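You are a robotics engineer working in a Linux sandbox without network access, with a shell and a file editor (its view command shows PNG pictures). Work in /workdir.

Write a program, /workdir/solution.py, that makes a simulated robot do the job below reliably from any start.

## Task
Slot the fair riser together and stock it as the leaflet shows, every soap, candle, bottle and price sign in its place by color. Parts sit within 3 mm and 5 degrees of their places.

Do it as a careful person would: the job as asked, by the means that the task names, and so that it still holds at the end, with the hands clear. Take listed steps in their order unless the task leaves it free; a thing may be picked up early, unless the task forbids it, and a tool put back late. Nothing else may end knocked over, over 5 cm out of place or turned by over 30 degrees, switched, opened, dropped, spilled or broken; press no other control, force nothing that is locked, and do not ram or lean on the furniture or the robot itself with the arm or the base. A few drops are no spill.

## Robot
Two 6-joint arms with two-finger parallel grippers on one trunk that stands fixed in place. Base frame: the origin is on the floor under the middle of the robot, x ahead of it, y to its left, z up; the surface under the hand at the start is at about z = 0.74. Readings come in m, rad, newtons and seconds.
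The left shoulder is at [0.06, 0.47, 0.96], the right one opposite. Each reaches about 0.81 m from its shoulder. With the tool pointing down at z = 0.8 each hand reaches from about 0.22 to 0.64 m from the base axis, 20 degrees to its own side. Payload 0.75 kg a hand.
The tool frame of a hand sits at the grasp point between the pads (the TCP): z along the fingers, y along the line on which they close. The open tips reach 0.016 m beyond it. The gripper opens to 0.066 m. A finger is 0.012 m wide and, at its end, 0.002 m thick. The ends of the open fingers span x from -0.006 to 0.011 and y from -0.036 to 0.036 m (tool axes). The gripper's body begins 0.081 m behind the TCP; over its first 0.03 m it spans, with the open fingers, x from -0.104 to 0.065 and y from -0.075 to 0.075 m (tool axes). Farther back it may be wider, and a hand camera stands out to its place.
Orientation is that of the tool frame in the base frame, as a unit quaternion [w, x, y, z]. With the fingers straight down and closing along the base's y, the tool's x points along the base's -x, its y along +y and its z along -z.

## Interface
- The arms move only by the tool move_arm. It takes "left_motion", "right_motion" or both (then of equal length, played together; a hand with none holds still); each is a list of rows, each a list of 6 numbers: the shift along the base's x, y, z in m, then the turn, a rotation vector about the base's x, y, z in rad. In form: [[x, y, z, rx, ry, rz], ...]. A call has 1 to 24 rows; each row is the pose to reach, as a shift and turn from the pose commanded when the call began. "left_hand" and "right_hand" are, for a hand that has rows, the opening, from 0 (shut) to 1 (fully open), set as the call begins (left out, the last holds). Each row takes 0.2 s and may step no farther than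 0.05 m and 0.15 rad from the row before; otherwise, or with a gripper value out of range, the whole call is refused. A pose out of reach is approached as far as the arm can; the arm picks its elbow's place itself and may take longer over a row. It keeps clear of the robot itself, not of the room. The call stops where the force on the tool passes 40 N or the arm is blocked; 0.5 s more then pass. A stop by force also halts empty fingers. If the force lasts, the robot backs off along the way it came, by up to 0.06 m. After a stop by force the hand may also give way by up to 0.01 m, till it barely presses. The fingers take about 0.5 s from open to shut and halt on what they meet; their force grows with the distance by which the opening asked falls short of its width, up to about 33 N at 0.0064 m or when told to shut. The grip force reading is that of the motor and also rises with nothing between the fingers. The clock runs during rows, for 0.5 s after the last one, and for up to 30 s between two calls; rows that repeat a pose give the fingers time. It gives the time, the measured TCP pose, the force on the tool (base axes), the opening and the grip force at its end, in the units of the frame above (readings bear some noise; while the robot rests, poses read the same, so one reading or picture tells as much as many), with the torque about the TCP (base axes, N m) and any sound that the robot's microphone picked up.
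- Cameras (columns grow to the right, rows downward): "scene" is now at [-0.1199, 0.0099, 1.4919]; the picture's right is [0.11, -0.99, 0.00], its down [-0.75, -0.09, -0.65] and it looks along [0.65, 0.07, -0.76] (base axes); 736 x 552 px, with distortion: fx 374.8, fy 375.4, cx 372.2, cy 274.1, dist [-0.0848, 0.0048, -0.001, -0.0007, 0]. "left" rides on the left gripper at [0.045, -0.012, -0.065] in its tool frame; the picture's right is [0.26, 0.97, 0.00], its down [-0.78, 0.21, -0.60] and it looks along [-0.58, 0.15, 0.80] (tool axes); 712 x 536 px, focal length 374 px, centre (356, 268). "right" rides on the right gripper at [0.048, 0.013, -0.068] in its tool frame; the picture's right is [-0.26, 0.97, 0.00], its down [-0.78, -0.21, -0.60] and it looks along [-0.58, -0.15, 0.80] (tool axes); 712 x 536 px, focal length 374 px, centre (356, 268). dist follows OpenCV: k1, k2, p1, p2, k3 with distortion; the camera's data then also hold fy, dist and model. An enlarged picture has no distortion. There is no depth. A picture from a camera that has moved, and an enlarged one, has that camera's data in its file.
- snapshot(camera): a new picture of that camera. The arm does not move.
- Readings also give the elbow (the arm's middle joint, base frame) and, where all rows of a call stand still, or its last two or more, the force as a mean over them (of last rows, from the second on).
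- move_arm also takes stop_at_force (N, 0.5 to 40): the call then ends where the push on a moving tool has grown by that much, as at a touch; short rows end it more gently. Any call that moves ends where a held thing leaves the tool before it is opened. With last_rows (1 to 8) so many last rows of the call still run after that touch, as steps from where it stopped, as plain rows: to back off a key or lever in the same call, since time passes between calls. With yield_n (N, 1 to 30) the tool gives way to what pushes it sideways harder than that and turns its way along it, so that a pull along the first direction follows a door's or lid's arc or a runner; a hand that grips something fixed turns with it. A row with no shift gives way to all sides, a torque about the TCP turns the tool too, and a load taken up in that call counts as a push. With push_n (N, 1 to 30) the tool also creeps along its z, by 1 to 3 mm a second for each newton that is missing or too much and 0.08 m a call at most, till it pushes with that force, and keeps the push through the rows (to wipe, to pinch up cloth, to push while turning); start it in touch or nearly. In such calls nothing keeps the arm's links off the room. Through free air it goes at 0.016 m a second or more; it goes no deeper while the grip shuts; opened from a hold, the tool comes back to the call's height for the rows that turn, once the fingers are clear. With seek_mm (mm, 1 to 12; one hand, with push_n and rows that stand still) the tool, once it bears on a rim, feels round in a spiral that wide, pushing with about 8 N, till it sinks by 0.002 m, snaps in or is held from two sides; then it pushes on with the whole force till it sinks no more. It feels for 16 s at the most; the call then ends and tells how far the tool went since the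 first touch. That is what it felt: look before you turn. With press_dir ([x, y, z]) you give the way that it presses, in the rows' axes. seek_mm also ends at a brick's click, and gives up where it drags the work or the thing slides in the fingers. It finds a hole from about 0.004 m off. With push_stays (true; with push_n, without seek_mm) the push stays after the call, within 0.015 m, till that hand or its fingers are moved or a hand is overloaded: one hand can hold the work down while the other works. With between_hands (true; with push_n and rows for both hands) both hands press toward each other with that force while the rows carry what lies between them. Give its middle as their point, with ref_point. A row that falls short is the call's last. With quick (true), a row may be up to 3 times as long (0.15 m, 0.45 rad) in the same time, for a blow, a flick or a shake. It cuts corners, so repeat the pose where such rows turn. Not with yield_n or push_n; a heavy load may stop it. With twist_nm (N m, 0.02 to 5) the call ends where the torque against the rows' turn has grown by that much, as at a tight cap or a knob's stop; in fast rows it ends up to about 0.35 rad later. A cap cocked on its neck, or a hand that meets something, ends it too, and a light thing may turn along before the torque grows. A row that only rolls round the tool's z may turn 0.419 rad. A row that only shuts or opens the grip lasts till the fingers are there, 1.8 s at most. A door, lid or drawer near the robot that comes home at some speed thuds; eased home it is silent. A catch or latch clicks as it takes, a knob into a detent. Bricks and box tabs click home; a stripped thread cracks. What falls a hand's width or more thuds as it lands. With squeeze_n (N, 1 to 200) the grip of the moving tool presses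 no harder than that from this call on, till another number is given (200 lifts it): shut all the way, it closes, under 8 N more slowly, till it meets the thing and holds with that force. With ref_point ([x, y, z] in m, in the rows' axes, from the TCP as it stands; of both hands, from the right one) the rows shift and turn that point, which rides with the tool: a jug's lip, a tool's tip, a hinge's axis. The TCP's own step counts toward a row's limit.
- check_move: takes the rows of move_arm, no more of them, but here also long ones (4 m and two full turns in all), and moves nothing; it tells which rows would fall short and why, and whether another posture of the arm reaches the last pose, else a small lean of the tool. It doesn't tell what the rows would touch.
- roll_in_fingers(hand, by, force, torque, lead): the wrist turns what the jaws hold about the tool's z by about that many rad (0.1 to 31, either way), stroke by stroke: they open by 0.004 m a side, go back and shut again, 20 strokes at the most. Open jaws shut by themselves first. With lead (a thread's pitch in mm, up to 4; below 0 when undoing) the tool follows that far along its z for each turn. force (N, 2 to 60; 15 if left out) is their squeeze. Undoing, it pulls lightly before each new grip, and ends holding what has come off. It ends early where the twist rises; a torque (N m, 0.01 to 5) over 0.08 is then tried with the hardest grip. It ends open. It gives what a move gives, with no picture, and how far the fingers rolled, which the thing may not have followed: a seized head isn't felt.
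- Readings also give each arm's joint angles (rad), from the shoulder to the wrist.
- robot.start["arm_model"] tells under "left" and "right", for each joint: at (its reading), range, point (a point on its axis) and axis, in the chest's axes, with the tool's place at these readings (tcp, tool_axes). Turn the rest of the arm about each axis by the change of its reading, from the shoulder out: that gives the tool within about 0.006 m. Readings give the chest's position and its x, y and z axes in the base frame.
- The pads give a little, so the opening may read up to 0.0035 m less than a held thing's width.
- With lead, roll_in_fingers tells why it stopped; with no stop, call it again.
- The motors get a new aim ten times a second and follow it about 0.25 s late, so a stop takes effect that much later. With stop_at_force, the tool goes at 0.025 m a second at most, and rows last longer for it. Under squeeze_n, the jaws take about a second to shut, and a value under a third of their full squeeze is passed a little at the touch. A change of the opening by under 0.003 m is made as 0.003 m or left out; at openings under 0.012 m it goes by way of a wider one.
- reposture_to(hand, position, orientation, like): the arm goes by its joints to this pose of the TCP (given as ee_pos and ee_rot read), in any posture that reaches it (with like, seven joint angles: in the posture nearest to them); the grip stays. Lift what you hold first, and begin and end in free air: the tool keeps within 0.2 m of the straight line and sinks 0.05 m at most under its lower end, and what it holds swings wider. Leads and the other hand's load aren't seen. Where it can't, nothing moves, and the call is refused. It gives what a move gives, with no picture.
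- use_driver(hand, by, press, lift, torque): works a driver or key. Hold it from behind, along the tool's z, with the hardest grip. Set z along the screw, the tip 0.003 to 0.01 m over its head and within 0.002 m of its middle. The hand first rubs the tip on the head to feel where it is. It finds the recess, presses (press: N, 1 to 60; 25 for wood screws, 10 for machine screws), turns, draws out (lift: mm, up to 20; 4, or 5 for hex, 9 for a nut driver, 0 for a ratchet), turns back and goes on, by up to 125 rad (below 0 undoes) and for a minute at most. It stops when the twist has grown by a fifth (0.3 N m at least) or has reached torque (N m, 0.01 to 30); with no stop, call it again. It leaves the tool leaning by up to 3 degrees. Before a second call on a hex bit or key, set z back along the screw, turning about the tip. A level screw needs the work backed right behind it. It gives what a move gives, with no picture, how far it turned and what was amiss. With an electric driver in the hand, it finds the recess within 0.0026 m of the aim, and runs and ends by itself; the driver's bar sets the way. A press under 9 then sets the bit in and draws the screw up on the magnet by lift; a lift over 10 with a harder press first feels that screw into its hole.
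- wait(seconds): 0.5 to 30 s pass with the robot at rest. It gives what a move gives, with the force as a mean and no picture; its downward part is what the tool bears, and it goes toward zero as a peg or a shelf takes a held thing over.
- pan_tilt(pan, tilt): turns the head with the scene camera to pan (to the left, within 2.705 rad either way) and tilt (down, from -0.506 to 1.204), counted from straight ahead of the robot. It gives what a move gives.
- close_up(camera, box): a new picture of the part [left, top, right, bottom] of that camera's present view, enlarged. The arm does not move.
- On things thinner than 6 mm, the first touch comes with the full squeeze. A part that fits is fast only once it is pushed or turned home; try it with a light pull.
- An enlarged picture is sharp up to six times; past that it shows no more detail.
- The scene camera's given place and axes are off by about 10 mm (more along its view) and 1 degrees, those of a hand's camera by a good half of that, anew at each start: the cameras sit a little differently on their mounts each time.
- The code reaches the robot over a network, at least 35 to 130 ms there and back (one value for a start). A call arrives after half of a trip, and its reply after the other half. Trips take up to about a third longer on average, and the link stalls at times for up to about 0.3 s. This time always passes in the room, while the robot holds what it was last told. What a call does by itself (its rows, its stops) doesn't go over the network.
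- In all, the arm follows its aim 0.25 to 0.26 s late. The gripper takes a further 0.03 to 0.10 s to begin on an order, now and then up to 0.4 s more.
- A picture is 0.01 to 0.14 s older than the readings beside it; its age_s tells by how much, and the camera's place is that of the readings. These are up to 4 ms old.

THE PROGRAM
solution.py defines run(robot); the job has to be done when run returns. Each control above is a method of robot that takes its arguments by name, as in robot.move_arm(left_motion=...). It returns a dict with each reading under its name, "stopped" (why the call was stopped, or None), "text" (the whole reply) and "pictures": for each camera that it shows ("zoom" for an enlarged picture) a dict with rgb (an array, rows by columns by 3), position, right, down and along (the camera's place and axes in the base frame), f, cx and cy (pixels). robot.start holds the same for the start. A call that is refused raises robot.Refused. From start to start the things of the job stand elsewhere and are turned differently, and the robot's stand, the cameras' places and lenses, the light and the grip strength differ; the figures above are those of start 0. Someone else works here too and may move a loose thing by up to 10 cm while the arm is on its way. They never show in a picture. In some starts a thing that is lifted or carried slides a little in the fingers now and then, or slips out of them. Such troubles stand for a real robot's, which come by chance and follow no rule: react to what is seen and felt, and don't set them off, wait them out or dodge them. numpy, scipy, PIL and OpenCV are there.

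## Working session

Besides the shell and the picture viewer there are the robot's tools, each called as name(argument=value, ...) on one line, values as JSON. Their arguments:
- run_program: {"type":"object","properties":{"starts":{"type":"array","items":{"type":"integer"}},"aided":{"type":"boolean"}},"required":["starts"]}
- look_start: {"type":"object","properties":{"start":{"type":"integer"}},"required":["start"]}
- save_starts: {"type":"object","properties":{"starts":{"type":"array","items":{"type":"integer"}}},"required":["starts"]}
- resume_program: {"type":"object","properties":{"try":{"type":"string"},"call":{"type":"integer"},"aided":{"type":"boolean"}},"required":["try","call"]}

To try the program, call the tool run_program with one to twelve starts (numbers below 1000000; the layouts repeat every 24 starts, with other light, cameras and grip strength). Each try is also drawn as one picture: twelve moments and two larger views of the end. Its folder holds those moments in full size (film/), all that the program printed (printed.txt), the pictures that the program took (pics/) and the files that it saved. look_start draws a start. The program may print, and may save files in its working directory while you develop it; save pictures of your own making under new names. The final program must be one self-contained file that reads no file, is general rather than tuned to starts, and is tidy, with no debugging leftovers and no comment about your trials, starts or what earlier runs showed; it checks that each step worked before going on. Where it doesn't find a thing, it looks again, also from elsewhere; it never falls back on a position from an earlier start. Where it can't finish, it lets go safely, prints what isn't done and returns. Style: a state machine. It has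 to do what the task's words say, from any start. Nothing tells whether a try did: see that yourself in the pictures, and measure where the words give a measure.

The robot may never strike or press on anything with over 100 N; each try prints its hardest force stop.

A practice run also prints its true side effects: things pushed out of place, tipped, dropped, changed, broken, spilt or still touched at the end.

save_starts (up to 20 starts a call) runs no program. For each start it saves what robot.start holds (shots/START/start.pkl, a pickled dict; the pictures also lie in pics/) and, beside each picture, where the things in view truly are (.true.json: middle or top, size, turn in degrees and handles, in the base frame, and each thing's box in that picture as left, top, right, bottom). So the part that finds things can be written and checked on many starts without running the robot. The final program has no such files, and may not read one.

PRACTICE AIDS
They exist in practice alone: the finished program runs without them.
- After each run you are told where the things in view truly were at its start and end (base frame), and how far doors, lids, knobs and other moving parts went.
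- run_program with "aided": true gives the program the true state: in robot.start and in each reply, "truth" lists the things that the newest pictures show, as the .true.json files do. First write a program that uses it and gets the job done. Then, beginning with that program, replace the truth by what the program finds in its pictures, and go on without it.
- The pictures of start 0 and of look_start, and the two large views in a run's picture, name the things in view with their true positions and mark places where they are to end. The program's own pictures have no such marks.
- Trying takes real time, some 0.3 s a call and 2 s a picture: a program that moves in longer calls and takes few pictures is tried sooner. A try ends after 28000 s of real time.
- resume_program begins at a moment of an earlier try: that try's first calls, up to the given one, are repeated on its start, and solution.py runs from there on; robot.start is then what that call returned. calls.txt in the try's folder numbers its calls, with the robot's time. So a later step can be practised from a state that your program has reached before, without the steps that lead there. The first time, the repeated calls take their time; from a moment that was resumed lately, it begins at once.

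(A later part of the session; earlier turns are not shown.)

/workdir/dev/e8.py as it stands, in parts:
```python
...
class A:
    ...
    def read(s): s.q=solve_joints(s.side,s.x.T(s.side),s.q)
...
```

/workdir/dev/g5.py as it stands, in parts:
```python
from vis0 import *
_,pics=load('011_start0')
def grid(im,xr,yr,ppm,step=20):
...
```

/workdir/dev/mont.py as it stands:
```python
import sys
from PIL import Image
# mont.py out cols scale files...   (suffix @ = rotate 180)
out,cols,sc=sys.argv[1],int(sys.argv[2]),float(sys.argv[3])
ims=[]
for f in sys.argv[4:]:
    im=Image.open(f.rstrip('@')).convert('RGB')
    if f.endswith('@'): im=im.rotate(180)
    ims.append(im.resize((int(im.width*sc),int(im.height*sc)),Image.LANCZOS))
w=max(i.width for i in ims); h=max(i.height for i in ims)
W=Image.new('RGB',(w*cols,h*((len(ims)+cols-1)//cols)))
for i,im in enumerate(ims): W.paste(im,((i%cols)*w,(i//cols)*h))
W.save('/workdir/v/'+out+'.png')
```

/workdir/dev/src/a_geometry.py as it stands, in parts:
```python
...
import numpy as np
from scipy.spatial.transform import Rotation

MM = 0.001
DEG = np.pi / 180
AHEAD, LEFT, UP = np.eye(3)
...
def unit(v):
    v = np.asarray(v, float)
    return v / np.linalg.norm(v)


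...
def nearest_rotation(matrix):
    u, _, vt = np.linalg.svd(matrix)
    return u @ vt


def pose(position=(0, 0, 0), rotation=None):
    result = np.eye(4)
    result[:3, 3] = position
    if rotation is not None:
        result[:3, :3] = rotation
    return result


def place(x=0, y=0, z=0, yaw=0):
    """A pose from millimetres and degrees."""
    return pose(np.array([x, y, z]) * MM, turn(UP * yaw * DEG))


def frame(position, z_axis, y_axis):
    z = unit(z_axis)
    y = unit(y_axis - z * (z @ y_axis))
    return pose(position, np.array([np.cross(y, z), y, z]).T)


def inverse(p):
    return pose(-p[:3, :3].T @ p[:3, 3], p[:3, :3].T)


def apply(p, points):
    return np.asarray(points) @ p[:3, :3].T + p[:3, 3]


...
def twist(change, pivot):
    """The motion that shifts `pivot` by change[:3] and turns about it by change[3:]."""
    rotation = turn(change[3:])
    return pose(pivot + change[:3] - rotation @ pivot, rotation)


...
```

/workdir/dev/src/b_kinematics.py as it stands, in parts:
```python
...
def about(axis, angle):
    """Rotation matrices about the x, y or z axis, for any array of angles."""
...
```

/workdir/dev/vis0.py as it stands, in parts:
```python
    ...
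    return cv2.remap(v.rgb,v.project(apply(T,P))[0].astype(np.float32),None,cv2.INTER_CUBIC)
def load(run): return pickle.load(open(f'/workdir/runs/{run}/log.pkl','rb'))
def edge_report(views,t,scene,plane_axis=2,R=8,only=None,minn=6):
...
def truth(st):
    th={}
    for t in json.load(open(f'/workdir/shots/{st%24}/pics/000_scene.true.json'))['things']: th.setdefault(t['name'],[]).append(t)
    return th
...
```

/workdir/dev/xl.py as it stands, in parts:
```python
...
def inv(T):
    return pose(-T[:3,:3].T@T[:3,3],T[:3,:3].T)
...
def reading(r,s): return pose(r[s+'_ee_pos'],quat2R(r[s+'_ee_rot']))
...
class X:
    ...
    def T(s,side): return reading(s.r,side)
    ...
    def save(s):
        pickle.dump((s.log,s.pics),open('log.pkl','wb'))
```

View /workdir/v/a.png

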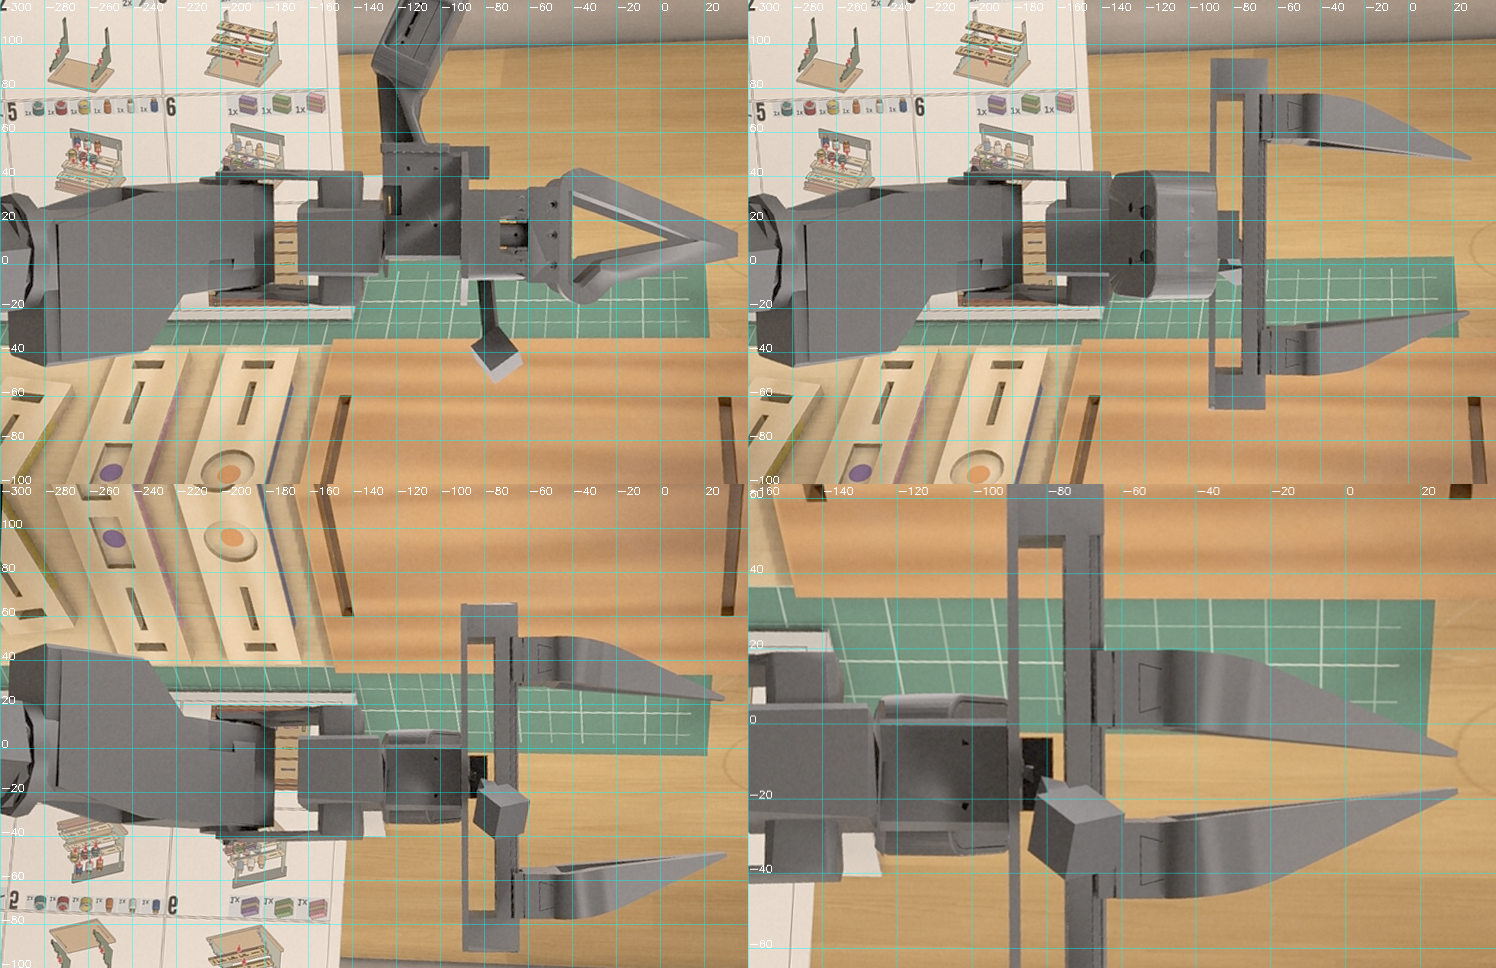

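```bash
cd /workdir; python dev/mont.py a 3 0.72 $(for s in 9 17 1 7 22 14; do echo shots/$s/pics/000_scene.png; done)
```

```text
(no output)
```

View /workdir/v/a.png

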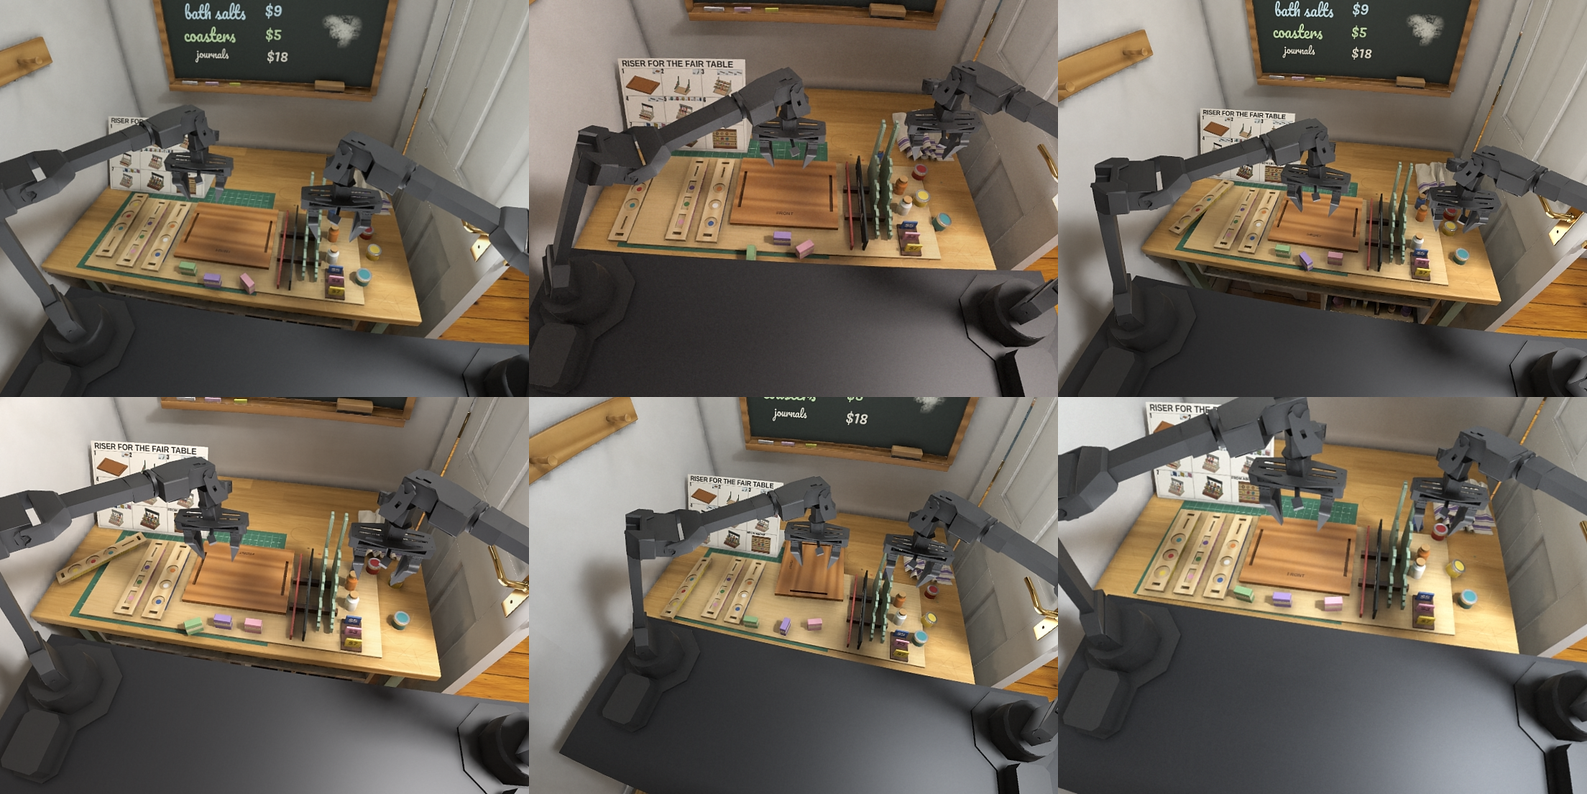

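```bash
cd /workdir/dev; sed -i 's/^from scipy.spatial.transform import Rotation/from scipy.spatial import ConvexHull\nfrom scipy.spatial.transform import Rotation/' src/a_geometry.py
cat > src/c_shapes.py <<'E'


# ---------------------------------------------------------------- shapes

SHARP, OUTLINE, INNER = range(3)


def corners(x0, x1, y0, y1, z0, z1):
    return np.array(list(itertools.product((x0, x1), (y0, y1), (z0, z1))), float)


class Solid:
    """A convex body, given by its corners in millimetres."""

    def __init__(self, points):
        self.corners = np.asarray(points, float) * MM
        self.planes = np.unique(ConvexHull(self.corners).equations.round(7), axis=0)
        self.low, self.high = self.corners.min(0), self.corners.max(0)

    def distance(self, points):
        return (points @ self.planes[:, :3].T + self.planes[:, 3]).max(-1)

    def crossed(self, eye, rays):
        """Which of the segments from `eye` to `eye + rays` pass through the body."""
        speed = rays @ self.planes[:, :3].T
        when = -(self.planes[:, :3] @ eye + self.planes[:, 3]) / np.where(speed == 0, 1e-12, speed)
        enter = np.where(speed < 0, when, 0).max(1)
        return np.maximum(enter, 0) < np.where(speed >= 0, when, 1).min(1).clip(None, 1)


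class Shape:
    """A thing's edges and painted skin, for the cameras, and its solids. Built in millimetres."""

    EDGE_STEP = 1.2

    def __init__(self, paint=None):
        self.paint = paint
        self.solids = []
        self.edges = np.zeros((0, 5, 3))
        self.edge_kind = np.zeros(0, int)
        self.edge_paint = np.zeros(0, object)
        self.skin = np.zeros((0, 2, 3))
        self.skin_paint = np.zeros(0, object)
        self.marks = []

    def add_edge(self, points, tangents, n1, n2, kind, paint=None, lift=0):
        """Edge samples: place, tangent, the two faces' normals and a probe just off the body."""
        probe = points + 1.2 * (n1 + n2) + lift * UP
        rows = np.stack(np.broadcast_arrays(points * MM, tangents, n1, n2, probe * MM), 1)
        self.edges = np.concatenate([self.edges, rows])
        self.edge_kind = np.r_[self.edge_kind, [kind] * len(rows)]
        self.edge_paint = np.r_[self.edge_paint, np.full(len(rows), paint or self.paint, object)]

    def line(self, a, b, n1, n2, chamfer=0, kind=SHARP):
        a, b = np.array(a, float), np.array(b, float)
        length = np.linalg.norm(b - a)
        count = max(1, int((length - 2 * chamfer - 1) / self.EDGE_STEP))
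        along = (b - a) / length
        points = (a + b) / 2 + np.outer((np.arange(count) - (count - 1) / 2) * self.EDGE_STEP, along)
        if not chamfer:
            return self.add_edge(points, along, n1, n2, kind)
        bevel = unit(n1 + n2)
        self.add_edge(points - chamfer * n2, along, n1, bevel, OUTLINE)
        self.add_edge(points - chamfer * n1, along, bevel, n2, OUTLINE)
        self.add_edge(points - chamfer / 2 * (n1 + n2), along, n1, n2, INNER)

    def ring(self, x, y, z, radius, slopes, kind=SHARP, paint=None, lift=0):
        """A level circle; slopes are the faces' normals, in degrees above the outward direction."""
        angle = np.linspace(0, 2 * np.pi, int(2 * np.pi * radius / self.EDGE_STEP), endpoint=False)
        out = np.c_[np.cos(angle), np.sin(angle), 0 * angle]
        n1, n2 = (out * np.cos(s * DEG) + UP * np.sin(s * DEG) for s in slopes)
        self.add_edge([x, y, z] + radius * out, np.cross(UP, out), n1, n2, kind, paint, lift)

    def slot(self, x, y, length, width, z):
        for axis, half, other, other_half in ((AHEAD, length / 2, LEFT, width / 2),
                                              (LEFT, width / 2, AHEAD, length / 2)):
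            for sign in (-1, 1):
                middle = np.array([x, y, z]) + sign * half * axis
                self.line(middle - other * other_half, middle + other * other_half, UP, -sign * axis)

    def solid(self, *bounds):
        self.solids.append(Solid(corners(*bounds)))

    def block(self, *bounds, chamfer=0):
        self.solid(*bounds)
        ends, axes = np.reshape(bounds, (3, 2)), np.eye(3)
        for i, j, k in ((0, 1, 2), (1, 2, 0), (2, 0, 1)):
            for s, t in itertools.product((0, 1), repeat=2):
                base = axes[j] * ends[j, s] + axes[k] * ends[k, t]
                self.line(base + axes[i] * ends[i, 0], base + axes[i] * ends[i, 1],
                          axes[j] * (2 * s - 1), axes[k] * (2 * t - 1), chamfer)

    def plate(self, thickness, top, bottom, chamfer):
        """An upright plate in the xz plane; top and bottom are steps: x, z, x, z, ..., x."""
        def steps(profile):
            return [np.array([profile[i + 2 * k], 0, profile[i + 1]], float)
                    for i in range(0, len(profile) - 1, 2) for k in (0, 1)]
        outline = steps(top) + steps(bottom)[::-1]
        half = LEFT * thickness / 2
        for a, b, c in zip(outline, outline[1:] + outline[:1], outline[2:] + outline[:2]):
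            out, out_next = np.cross(unit(b - a), LEFT), np.cross(unit(c - b), LEFT)
            for sign in (-1, 1):
                self.line(a + sign * half, b + sign * half, sign * LEFT, out, chamfer)
            if out_next @ (b - a) > 0:
                self.line(b - half, b + half, out, out_next, chamfer)
        breaks = sorted(set(top[::2] + bottom[::2]))
        for x0, x1 in zip(breaks, breaks[1:]):
            z0, z1 = (p[1::2][np.searchsorted(p[::2], (x0 + x1) / 2) - 1] for p in (bottom, top))
            self.solid(x0, x1, -thickness / 2, thickness / 2, z0, z1)

    def lathe(self, profile):
        """A round body from (radius, z, paint) points, listed from the foot up."""
        slopes = [np.arctan2(r0 - r1, z1 - z0) / DEG
                  for (r0, z0, _), (r1, z1, _) in zip(profile, profile[1:])]
        for i, ((r0, z0, paint), (r1, z1, next_paint)) in enumerate(zip(profile, profile[1:])):
            slope = slopes[i] * DEG
            if i + 1 < len(slopes):
                plain = abs(slopes[i + 1] - slopes[i]) < 60 and paint == next_paint
                self.ring(0, 0, z1, r1, slopes[i:i + 2], OUTLINE if plain else SHARP, paint)
            if z1 - z0 > 2:
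                share = np.linspace(0, 1, int((z1 - z0) / self.EDGE_STEP) + 2)[1:-1, None]
                for angle in np.arange(0, 360, 7.5) * DEG:
                    a, b = (about(2, angle) @ [r, 0, z] for r, z in ((r0, z0), (r1, z1)))
                    n1, n2 = (about(2, angle + d * DEG) @ [np.cos(slope), 0, np.sin(slope)]
                              for d in (-3.75, 3.75))
                    self.add_edge(a + share * (b - a), unit(b - a), n1, n2, OUTLINE, paint)

    def drum(self, radius, z0, z1):
        angles = np.arange(12) * np.pi / 6
        self.solids.append(Solid([(radius * np.cos(a), radius * np.sin(a), z)
                                  for a in angles for z in (z0, z1)]))
E
cat > src/e_vision.py <<'E'


# ---------------------------------------------------------------- fitting shapes to pictures

class View:
    """One picture with the pose of its camera."""

    def __init__(self, picture, camera_pose):
        self.rgb = picture["rgb"]
        self.smooth = cv2.GaussianBlur(self.rgb.astype(np.float32), (0, 0), 0.7)
        self.focal = np.array([picture["f"], picture.get("fy", picture["f"])], float)
        self.centre = np.array([picture["cx"], picture["cy"]]) - 0.5
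        self.size = np.array(self.rgb.shape[1::-1])
        self.pose = camera_pose
        self.screens = []

    def project(self, points):
        seen = apply(inverse(self.pose), points)
        return seen[..., :2] / np.maximum(seen[..., 2:], 1e-4) * self.focal + self.centre, seen[..., 2]

    def rays(self, pixels):
        flat = (np.atleast_2d(pixels) - self.centre) / self.focal
        return np.c_[flat, np.ones(len(flat))] @ self.pose[:3, :3].T

    def inside(self, pixels, depth, border=4):
        return (depth > 0.02) & (pixels > border).all(-1) & (pixels < self.size - 1 - border).all(-1)


def hidden(eye, points, bodies):
    """Which points the bodies hide from the eye."""
    result = np.zeros(len(points), bool)
    for body in bodies:
        to_body = inverse(body.pose)
        start, ends = apply(to_body, eye), apply(to_body, points)
        for solid in body.shape.solids:
            near = ~result & ~(((ends < solid.low) & (start < solid.low))
                               | ((ends > solid.high) & (start > solid.high))).any(1)
            if near.any():
                result[near] = solid.crossed(start, ends[near] - start)
    return result


def facing_edges(thing, eye):
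    """The indices of the edge samples that would show from the eye, if nothing hid them."""
    edges, kind = thing.shape.edges, thing.shape.edge_kind
    to_eye = apply(inverse(thing.pose), eye) - edges[:, 0]
    a, b = ((edges[:, i] * to_eye).sum(1) > 0 for i in (2, 3))
    return np.nonzero(np.choose(kind, [a | b, a ^ b, a & b]))[0]


def visible_edges(view, thing, bodies, gap):
    """Edge samples that show in the view, about `gap` pixels apart."""
    index = facing_edges(thing, view.pose[:3, 3])
    edges = thing.shape.edges[index]
    pixels, depth = view.project(apply(thing.pose, edges[:, 0]))
    onward = view.project(apply(thing.pose, edges[:, 0] + edges[:, 1] * Shape.EDGE_STEP * MM))[0]
    step = np.minimum(np.linalg.norm(onward - pixels, axis=1), gap) * view.inside(pixels, depth)
    index = index[np.diff(np.floor(np.cumsum(step) / gap), prepend=0) > 0]
    probes = apply(thing.pose, thing.shape.edges[index, 4])
    return index[~hidden(view.pose[:3, 3], probes, bodies + view.screens)]


def edge_peaks(view, pixels, tangents, normals, reach, count=5):
    """The strongest steps of colour across each edge sample: their offsets and weights."""
    steps = np.arange(-reach - 2, reach + 3, dtype=np.float32)
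    across = pixels[:, None] + steps[:, None] * normals[:, None]
    profile = sum(cv2.remap(view.smooth, (across + along * tangents[:, None]).astype(np.float32), None,
                            cv2.INTER_LINEAR, borderMode=cv2.BORDER_REPLICATE) for along in (-2, 0, 2)) / 3
    slope = np.linalg.norm(profile[:, 2:] - profile[:, :-2], axis=2) / 2
    before, at, after = slope[:, :-2], slope[:, 1:-1], slope[:, 2:]
    offset = steps[2:-2] + np.clip((before - after) / np.minimum(2 * (before - 2 * at + after), -1e-6), -.5, .5)
    weight = np.where((at >= before) & (at > after), at * at / (at * at + 25), 0)
    best = np.argsort(-weight, axis=1)[:, :count]
    return np.take_along_axis(offset, best, 1), np.take_along_axis(weight, best, 1)


class Unknown:
    """A rigid motion to be found, shared by views and things, with its expected spread."""

    def __init__(self, members, pivot, shift, tilt):
        self.members = list(members)
        self.pivot = np.array(pivot, float)
        self.spread = np.r_[np.ones(3) * shift * MM, np.ones(3) * tilt * DEG] + 1e-9
        self.change = np.zeros(6)

    def move(self, change):
        motion = twist(change, self.pivot)
        self.pivot = self.pivot + change[:3]
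        self.change = self.change + change
        for member in self.members:
            member.pose = motion @ member.pose


class Fit:
    """Moves the unknowns till the things' edges lie on the edges in the views."""

    def __init__(self, views, things, bodies, unknowns, reaches=(12,)):
        self.views, self.things, self.bodies, self.unknowns = views, things, bodies, unknowns
        self.spread = np.concatenate([u.spread for u in unknowns])
        self.random = np.random.default_rng(0)
        for reach in reaches:
            self.move(self.search(reach))
        for reach, widths in ((8, (3, 2.5, 2, 1.5)), (5, (1.5, 1.2, 1, 1)), (4, (1, .8, .8, .8))):
            self.move(self.descend(reach, widths))

    def state(self):
        return np.concatenate([u.change for u in self.unknowns]) / self.spread

    def move(self, step):
        for unknown, change in zip(self.unknowns, (step * self.spread).reshape(-1, 6)):
            unknown.move(change)

    def measure(self, reach, gap):
        rows, offsets, weights = [np.zeros((0, len(self.spread)))], [np.zeros((0, 5))], [np.zeros((0, 5))]
        self.groups = []
        for view, thing in itertools.product(self.views, self.things):
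            index = visible_edges(view, thing, self.bodies, gap)
            if not len(index):
                continue
            edges = thing.shape.edges[index]
            points = apply(thing.pose, edges[:, 0])
            pixels, depth = view.project(points)
            tangents = view.project(apply(thing.pose, edges[:, 0] + 1e-4 * edges[:, 1]))[0] - pixels
            tangents /= np.linalg.norm(tangents, axis=1)[:, None] + 1e-12
            normals = np.c_[-tangents[:, 1], tangents[:, 0]]
            gain = np.c_[normals * view.focal, -(normals * (pixels - view.centre)).sum(1)]
            gain = gain / depth[:, None] @ view.pose[:3, :3].T
            offset, weight = edge_peaks(view, pixels, tangents, normals, reach)
            rows.append(np.hstack([((thing in u.members) - (view in u.members)) * u.spread
                                   * np.c_[gain, np.cross(points - u.pivot, gain)] for u in self.unknowns]))
            offsets.append(offset)
            weights.append(weight)
            self.groups.append((view, thing, index))
        self.trust = np.concatenate([np.zeros(0)] + [np.where(t.shape.edge_kind[i] == INNER, 0.2, 1.0)
                                                     for _, t, i in self.groups])
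        return np.vstack(rows), np.vstack(offsets), np.vstack(weights)

    def search(self, reach, tries=1500):
        """A random search over the linearised motion, narrowing round by round."""
        rows, offsets, weights = self.measure(reach, 8)
        mean, spread = np.zeros(len(self.spread)), np.eye(len(self.spread))
        if not len(rows):
            return mean
        some = self.random.permutation(len(rows))[:400]
        rows, offsets, weights = rows[some], offsets[some], weights[some] * self.trust[some, None]
        steps, state = np.arange(-reach, reach + 1), self.state()
        for width in np.geomspace(max(reach / 5, 1.5), 1.2, 6):
            gain = (weights[..., None] * np.exp(-0.5 * ((steps - offsets[..., None]) / width) ** 2)).max(1)
            gain -= gain.mean(1, keepdims=True)
            gain[:, [0, -1]] = 0
            root = np.linalg.cholesky(spread + 1e-9 * np.eye(len(mean)))
            trials = np.vstack([mean, mean + self.random.standard_normal((tries, len(mean))) @ root.T])
            column = np.clip(np.rint(trials @ rows.T).astype(int) + reach, 0, 2 * reach)
            score = gain[np.arange(len(rows)), column].mean(1) - 0.002 * ((trials + state) ** 2).sum(1)
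            best = trials[np.argsort(-score)[:tries // 40]]
            mean, spread = best[:8].mean(0), 1.5 * np.cov(best.T)
        return mean

    def descend(self, reach, widths):
        """Reweighted least squares on the nearest strong edge of each sample."""
        rows, offsets, weights = self.measure(reach, 5)
        step, state, every = np.zeros(len(self.spread)), self.state(), np.arange(len(rows))
        for width in widths:
            errors = offsets - (rows @ step)[:, None]
            matches = weights * np.exp(-0.5 * (errors / width) ** 2)
            best = matches.argmax(1)
            self.match, self.error = matches[every, best], errors[every, best]
            weighted = rows.T * (self.match * self.trust / 4)
            information = weighted @ rows + np.eye(len(step))
            step = step + np.linalg.solve(information, weighted @ self.error - step - state)
        self.covariance = np.linalg.inv(information) * np.outer(self.spread, self.spread)
        return step

    def score(self, thing=None, view=None):
        """The share of the visible edges that were found, and how many samples that rests on."""
        chosen = np.concatenate([np.zeros(0)] + [np.full(len(i), thing in (None, t) and view in (None, v))
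                                                 for v, t, i in self.groups]) * self.trust
        return (chosen * self.match).sum() / max(chosen.sum(), 8), chosen.sum()
E
cat > dv.py <<'E'
import os,sys,glob,pickle,json,time
from PIL import Image
for f in sorted(glob.glob('/workdir/dev/src/*.py')): exec(compile(open(f).read(),f,'exec'))
np.set_printoptions(precision=4,suppress=True,linewidth=200)
class B:
    def __init__(s,name,shape,T): s.name=name; s.shape=shape; s.pose=T
def campose(p): return pose(p['position'],nearest_rotation(np.array([p['right'],p['down'],p['along']]).T))
def load(run): return pickle.load(open(f'/workdir/runs/{run}/log.pkl','rb'))
def overlay(v,things,bodies=None,k=1,gap=3):
    im=cv2.resize(v.rgb,None,fx=k,fy=k,interpolation=cv2.INTER_CUBIC)
    for t in things:
        i=visible_edges(v,t,things if bodies is None else bodies,gap)
        for u,kd in zip((v.project(apply(t.pose,t.shape.edges[i,0]))[0]+0.5)*k-0.5,t.shape.edge_kind[i]): cv2.circle(im,(int(round(u[0])),int(round(u[1]))),0 if k<2 else 1,(255,0,255) if kd!=INNER else (0,0,255),-1)
    return im
def mont(ims,cols,name='a',scale=1):
    ims=[cv2.resize(i,None,fx=scale,fy=scale,interpolation=cv2.INTER_AREA) for i in ims]
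    h=max(i.shape[0] for i in ims); w=max(i.shape[1] for i in ims); W=np.zeros((h*((len(ims)+cols-1)//cols),w*cols,3),np.uint8)
    for k,i in enumerate(ims): W[k//cols*h:k//cols*h+i.shape[0],k%cols*w:k%cols*w+i.shape[1]]=i
    Image.fromarray(W).save(f'/workdir/v/{name}.png')
def rectify(v,T,xr,yr,ppm=4,z=0):
    xs=np.arange(xr[0],xr[1],1/ppm)+0.5/ppm; ys=np.arange(yr[1],yr[0],-1/ppm)-0.5/ppm
    P=np.stack(np.broadcast_arrays(xs[None],ys[:,None],z),-1)*MM
    return cv2.remap(v.rgb,v.project(apply(T,P))[0].astype(np.float32),None,cv2.INTER_CUBIC)
def grid(im,xr,yr,ppm,step=20):
    im=im.copy(); o=im.copy()
    for x in range(int(np.ceil(xr[0]/step))*step,xr[1],step): u=int((x-xr[0])*ppm); cv2.line(o,(u,0),(u,im.shape[0]),(0,255,255),1)
    for y in range(int(np.ceil(yr[0]/step))*step,yr[1],step): u=int((yr[1]-y)*ppm); cv2.line(o,(0,u),(im.shape[1],u),(0,255,255),1)
    im=cv2.addWeighted(o,.35,im,.65,0)
    for x in range(int(np.ceil(xr[0]/step))*step,xr[1],step): cv2.putText(im,str(x),(int((x-xr[0])*ppm)+1,10),0,.35,(255,255,255),1)
    for y in range(int(np.ceil(yr[0]/step))*step,yr[1],step): cv2.putText(im,str(y),(1,int((yr[1]-y)*ppm)-1),0,.35,(255,255,255),1)
    return im
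def truth(st):
    th={}
    for t in json.load(open(f'/workdir/shots/{st%24}/pics/000_scene.true.json'))['things']: th.setdefault(t['name'],[]).append(t)
    return th
def report(views,t,bodies,normal,R=8,minn=5,kinds=(0,1)):
    "offset of each straight model edge, measured in the plane with this normal"
    res={}
    for v in views:
        i=visible_edges(v,t,bodies,3); i=i[np.isin(t.shape.edge_kind[i],kinds)]
        if not len(i): continue
        E=t.shape.edges[i]; P=apply(t.pose,E[:,0]); uv,z=v.project(P); tn=v.project(apply(t.pose,E[:,0]+1e-4*E[:,1]))[0]-uv; tn/=np.linalg.norm(tn,axis=1)[:,None]; n=np.c_[-tn[:,1],tn[:,0]]
        g=np.c_[n*v.focal,-(n*(uv-v.centre)).sum(1)]/z[:,None]@v.pose[:3,:3].T@t.pose[:3,:3]
        o,w=edge_peaks(v,uv,tn,n,R); k=(w**4*np.exp(-0.5*(o/(R/1.5))**2)).argmax(1); r=np.arange(len(k)); o=o[r,k]; w=w[r,k]
        d=abs(np.cross(E[:,1],normal)); s=(d*g).sum(1)
        for j in np.nonzero((w>0.4)&(abs(s)>0.3*np.linalg.norm(g,axis=1))&(d.max(1)>.99))[0]:
            a=d[j].argmax(); res.setdefault(('xyz'[a],round(E[j,0,a]/MM,1)),[]).append((o[j]/s[j]/MM,E[j,0,abs(E[j,1]).argmax()]/MM))
    for key,L in sorted(res.items()):
        L=np.array(L)
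        if len(L)>=minn: print('  ',key,'%+.2f (%.2f) n=%d at %.0f..%.0f'%(np.median(L[:,0]),np.subtract(*np.percentile(L[:,0],[75,25])),len(L),L[:,1].min(),L[:,1].max()))
E
cat > g6.py <<'E'
from dv import *
import xl
_,pics=load('011_start0')
side=Shape(); side.plate(8,[-125,37,-113,22,-106,37,-93.5,44,-72.5,56,-48.5,44,-28.5,82,-8,94,16,82,34.5,120,54.5,132,78.5,120,99,225,108.3,204,115.5,225,125],[-125,11,-72,0,68,11,125],0.9)
G=np.array([0.468+0.035,-0.164,0.749+0.095]); z=np.array([np.sin(.7),0,-np.cos(.7)]); T=frame(G,z,LEFT); H=inverse(T)@place(468,-164,749)
O=xl.reading(pics['face']['r'],'right')@H; t=B('s',side,O)
V=[View(pics[n],campose(pics[n])) for n in ['faceall']+['face%d'%i for i in range(6)]]
u=Unknown([t],O[:3,3],10,2); f=Fit(V[:1],[t],[t],[u],(50,25,10)); print(f.score(),u.change); f=Fit(V,[t],[t],[u],(15,)); print(f.score(),u.change)
report(V[1:],t,[t],LEFT,R=16)
O=xl.reading(pics['show']['r'],'right')@H; t2=B('s',side,O)
V2=[View(pics[n],campose(pics[n])) for n in ['show']+['show%d'%i for i in range(5)]]
u=Unknown([t2],O[:3,3],15,2); f=Fit(V2[:1],[t2],[t2],[u],(50,25,10)); print(f.score(),u.change); f=Fit(V2,[t2],[t2],[u],(15,)); print(f.score(),u.change)
mont([overlay(v,[t])[::-1,::-1] for v in V[1:5]]+[overlay(v,[t2]) for v in V2[3:5]],3,scale=.8)
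E
python g6.py
```

```text
(np.float64(0.6464779886433278), np.float64(327.8)) [ 0.0085 -0.0191 -0.0137 -0.0517  0.0169 -0.0072]
(np.float64(0.4531127526892614), np.float64(1425.7999999999997)) [ 0.0087 -0.0204 -0.0145 -0.0646  0.009   0.0011]
   ('x', np.float64(-125.0)) +1.11 (1.17) n=19 at 13..35
   ('x', np.float64(-113.0)) +0.15 (0.05) n=10 at 24..35
   ('x', np.float64(-106.0)) -0.00 (0.16) n=10 at 24..35
   ('x', np.float64(-93.5)) +0.34 (0.07) n=6 at 39..42
   ('x', np.float64(-72.5)) -0.25 (0.32) n=14 at 46..54
   ('x', np.float64(-72.0)) +1.00 (0.01) n=6 at 2..8
   ('x', np.float64(-48.5)) -0.69 (0.81) n=14 at 46..54
   ('x', np.float64(-28.5)) -0.01 (0.09) n=48 at 46..80
   ('x', np.float64(-8.0)) +0.09 (0.08) n=14 at 84..92
   ('x', np.float64(16.0)) -0.34 (0.12) n=14 at 84..92
   ('x', np.float64(34.5)) -0.34 (1.87) n=32 at 90..109
   ('x', np.float64(54.5)) +1.81 (1.73) n=21 at 122..130
   ('x', np.float64(78.5)) -0.06 (0.26) n=14 at 122..130
   ('x', np.float64(99.0)) -0.26 (1.51) n=108 at 122..201
   ('x', np.float64(125.0)) -0.01 (0.09) n=165 at 25..201
   ('z', np.float64(0.0)) -0.10 (0.34) n=58 at -70..66
   ('z', np.float64(11.0)) -0.01 (0.04) n=67 at -122..104
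   ('z', np.float64(37.0)) +1.27 (0.07) n=17 at -123..-96
   ('z', np.float64(44.0)) +0.74 (0.15) n=47 at -91..-31
   ('z', np.float64(56.0)) -1.13 (0.11) n=34 at -70..-51
   ('z', np.float64(82.0)) +0.57 (1.72) n=43 at -26..32
   ('z', np.float64(94.0)) -0.35 (1.53) n=34 at -6..14
   ('z', np.float64(120.0)) -0.15 (0.32) n=58 at 37..97
   ('z', np.float64(132.0)) +0.03 (0.11) n=51 at 57..76
(np.float64(0.5667280241816559), np.float64(330.6)) [ 0.002  -0.0062  0.0256  0.037  -0.0761 -0.0296]
(np.float64(0.29795632864899146), np.float64(1610.8000000000002)) [ 0.005  -0.006   0.0202  0.0431 -0.0384 -0.0247]
```

View /workdir/v/a.png

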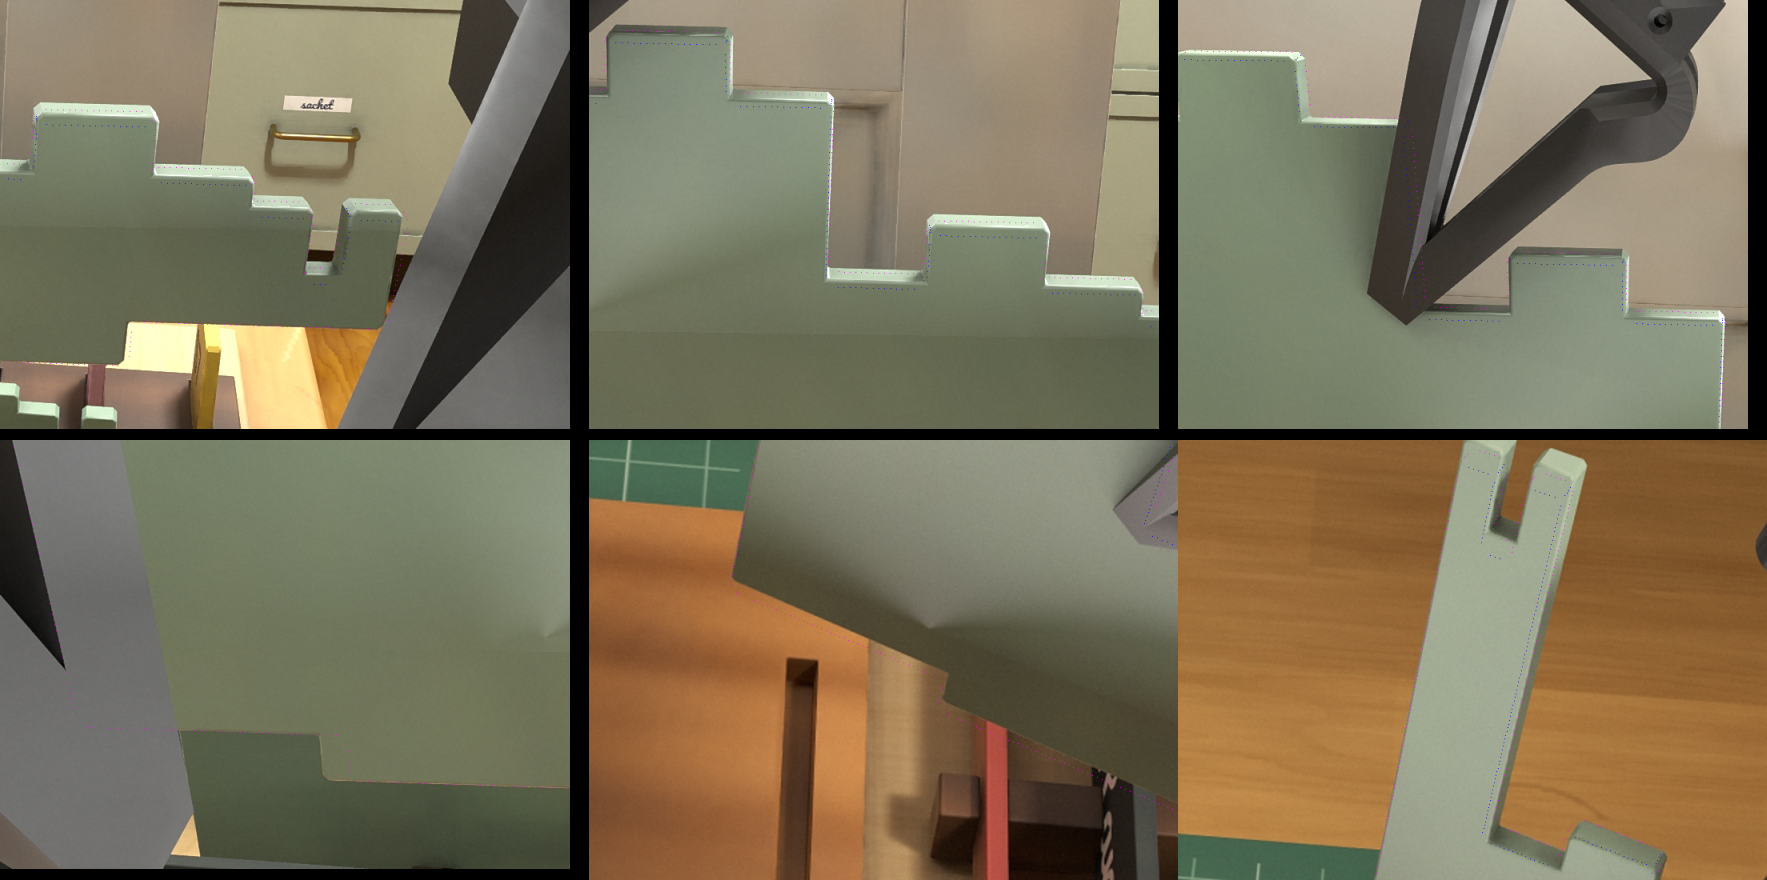

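```bash
cd /workdir/dev; cat >> dv.py <<'E'
def only(shape,pred):
    import copy; s=copy.copy(shape); k=pred(shape.edges[:,0]/MM,shape.edges[:,1],shape.edge_kind); s.edges=shape.edges[k]; s.edge_kind=shape.edge_kind[k]; s.edge_paint=shape.edge_paint[k]; return s
E
cat > g6.py <<'E'
from dv import *
import xl
_,pics=load('011_start0')
side=Shape(); side.plate(8,[-125,38,-113,22,-106,38,-93.5,46,-72.5,58,-48.5,46,-28.5,84,-8,96,16,84,34.5,122,54.5,134,78.5,122,99,225,108.3,204,115.5,225,125],[-125,11,-72,0,68,11,125],0.9)
G=np.array([0.468+0.035,-0.164,0.749+0.095]); z=np.array([np.sin(.7),0,-np.cos(.7)]); T=frame(G,z,LEFT); H=inverse(T)@place(468,-164,749)
O=xl.reading(pics['show']['r'],'right')@H
rel=only(side,lambda P,T,k:(k!=INNER)&((abs(T[:,2])>.9)|(P[:,2]<1.5)|(P[:,2]>223)))
t2=B('s',rel,O)
V2=[View(pics[n],campose(pics[n])) for n in ['show']+['show%d'%i for i in range(5)]]
u=Unknown([t2],O[:3,3]+[0,0,.1],12,1); f=Fit(V2[:1],[t2],[t2],[u],(50,25,10)); print(f.score(),u.change); f=Fit(V2,[t2],[t2],[u],(25,10)); print(f.score(),u.change)
t2.shape=side; report(V2[1:],t2,[t2],LEFT,R=16)
mont([overlay(v,[t2]) for v in V2],3,scale=.8)
E
python g6.py
```

```text
(np.float64(0.6309082362905601), np.float64(183.0)) [-0.0023 -0.0099  0.0284  0.0449 -0.0119 -0.0391]
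(np.float64(0.5335734628240288), np.float64(951.0)) [ 0.001  -0.0097  0.0257  0.0473 -0.008  -0.0492]
   ('x', np.float64(-125.0)) +0.52 (0.05) n=20 at 13..36
   ('x', np.float64(-113.0)) -1.90 (0.53) n=11 at 24..36
   ('x', np.float64(-106.0)) -0.99 (0.03) n=11 at 24..36
   ('x', np.float64(-72.5)) -2.15 (0.65) n=7 at 48..56
   ('x', np.float64(-72.0)) -0.67 (0.08) n=12 at 2..8
   ('x', np.float64(-48.5)) -2.50 (3.96) n=14 at 48..56
   ('x', np.float64(-28.5)) -1.99 (0.03) n=27 at 48..73
   ('x', np.float64(34.5)) -0.02 (0.95) n=35 at 86..116
   ('x', np.float64(68.0)) -1.06 (0.13) n=12 at 2..8
   ('x', np.float64(78.5)) -2.32 (0.47) n=8 at 124..128
   ('x', np.float64(99.0)) +0.05 (0.44) n=96 at 124..223
   ('x', np.float64(108.3)) -0.95 (0.08) n=15 at 206..223
   ('x', np.float64(115.5)) -0.78 (2.04) n=13 at 206..220
   ('x', np.float64(125.0)) +0.01 (0.22) n=247 at 13..219
   ('z', np.float64(0.9)) -0.01 (0.33) n=205 at -70..66
   ('z', np.float64(11.9)) -1.34 (0.13) n=136 at -122..123
   ('z', np.float64(38.0)) -1.43 (0.06) n=15 at -123..-96
   ('z', np.float64(46.0)) -3.60 (0.19) n=43 at -91..-31
   ('z', np.float64(58.0)) -3.93 (0.17) n=19 at -70..-52
   ('z', np.float64(84.0)) -1.24 (5.17) n=19 at -22..29
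   ('z', np.float64(96.0)) +0.98 (2.31) n=6 at 8..14
```

View /workdir/v/a.png

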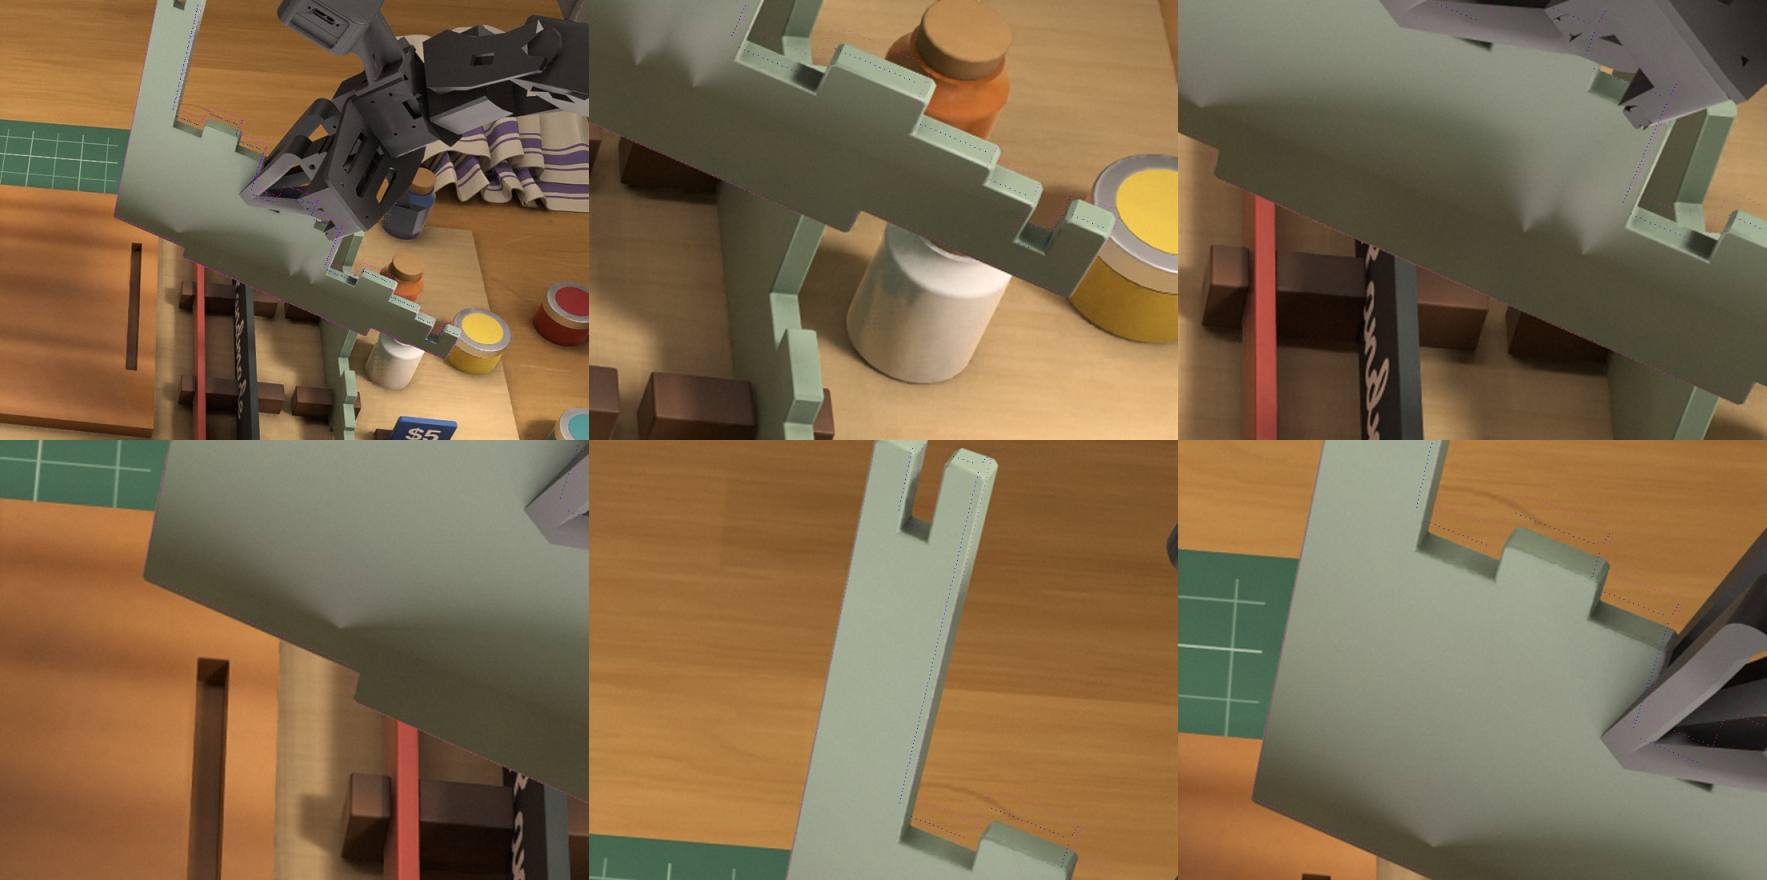

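```bash
cd /workdir/dev; cat >> dv.py <<'E'
class PFit(Fit):
    "fit with free dimensions: build(params)->Shape shared by `owners`"
    def __init__(s,views,things,bodies,unknowns,build,params,sig,owners,stages=((10,(4,3,2.5)),(8,(3,2.5,2,1.5)),(6,(2,1.5,1.2)),(5,(1.5,1.2,1,1)),(4,(1,.8,.8,.8)))):
        s.views,s.things,s.bodies,s.unknowns=views,things,bodies,unknowns; s.build=build; s.p=dict(params); s.p0=dict(params); s.keys=list(sig); s.sig=np.array([sig[k] for k in s.keys],float); s.owners=owners
        s.n=6*len(unknowns); s.spread=np.r_[np.concatenate([u.spread for u in unknowns]),s.sig]
        for reach,w in stages:
            s.reshape(); step=s.descend(reach,w)*s.spread
            for u,c in zip(unknowns,step[:s.n].reshape(-1,6)): u.move(c)
            for k,c in zip(s.keys,step[s.n:]): s.p[k]+=c
        s.reshape(); sd=np.sqrt(np.diag(s.covariance))[s.n:]
        print('score %.2f'%s.score()[0],' '.join('%s=%.2f(%.2f)'%(k,s.p[k],d) for k,d in zip(s.keys,sd)))
    def reshape(s):
        s.p={k:v+(1.234e-3*(1+i%7) if k in s.keys else 0) for i,(k,v) in enumerate(s.p.items())}
        sh=s.build(s.p); s.D=np.stack([(s.build({**s.p,k:s.p[k]+1e-6}).edges[:,0]-sh.edges[:,0])/1e-6 for k in s.keys],-1)
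        for t in s.owners: t.shape=sh
    def state(s): return np.r_[np.concatenate([u.change for u in s.unknowns]),[s.p[k]-s.p0[k] for k in s.keys]]/s.spread
    def measure(s,reach,gap):
        full=s.spread; s.spread=full[:s.n]; J,O,W=Fit.measure(s,reach,gap); s.spread=full; X=[]
        for v,t,i in s.groups:
            E=t.shape.edges[i]; P=apply(t.pose,E[:,0]); uv,z=v.project(P); tn=v.project(apply(t.pose,E[:,0]+1e-4*E[:,1]))[0]-uv; tn/=np.linalg.norm(tn,axis=1)[:,None]+1e-12; n=np.c_[-tn[:,1],tn[:,0]]
            g=np.c_[n*v.focal,-(n*(uv-v.centre)).sum(1)]/z[:,None]@v.pose[:3,:3].T@t.pose[:3,:3]
            X.append(np.einsum('na,nak->nk',g,s.D[i])*s.sig if t in s.owners else np.zeros((len(i),len(s.keys))))
        return np.c_[J,np.vstack(X)],O,W
E
cat >> g6.py <<'E'
F=t2.pose@pose([0,0.003,0],about(0,np.pi/2))
ims=[grid(rectify(V2[0],F,(-135,135),(-10,235),3.4),(-135,135),(-10,235),3.4,10)]
O=xl.reading(pics['face']['r'],'right')@H; t=B('s',only(side,lambda P,T,k:(k!=INNER)&((abs(T[:,2])>.9)|(P[:,2]<13))),O)
V=[View(pics[n],campose(pics[n])) for n in ['faceall']+['face%d'%i for i in range(6)]]
u=Unknown([t],O[:3,3],10,2); f=Fit(V[:1],[t],[t],[u],(50,25,10)); print(f.score(),u.change); f=Fit(V,[t],[t],[u],(15,)); print(f.score(),u.change)
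F=t.pose@pose([0,0.003,0],about(0,np.pi/2))
ims+=[grid(rectify(V[0],F,(-135,135),(-10,235),3.4),(-135,135),(-10,235),3.4,10)]
mont(ims,2)
E
python g6.py | tail -2
```

```text
(np.float64(0.5653145582215001), np.float64(246.0)) [-0.003   0.0019 -0.0026 -0.0448  0.0217 -0.0331]
(np.float64(0.4111940111453782), np.float64(878.0)) [-0.0034 -0.0004 -0.0037 -0.0682  0.0063 -0.0047]
```

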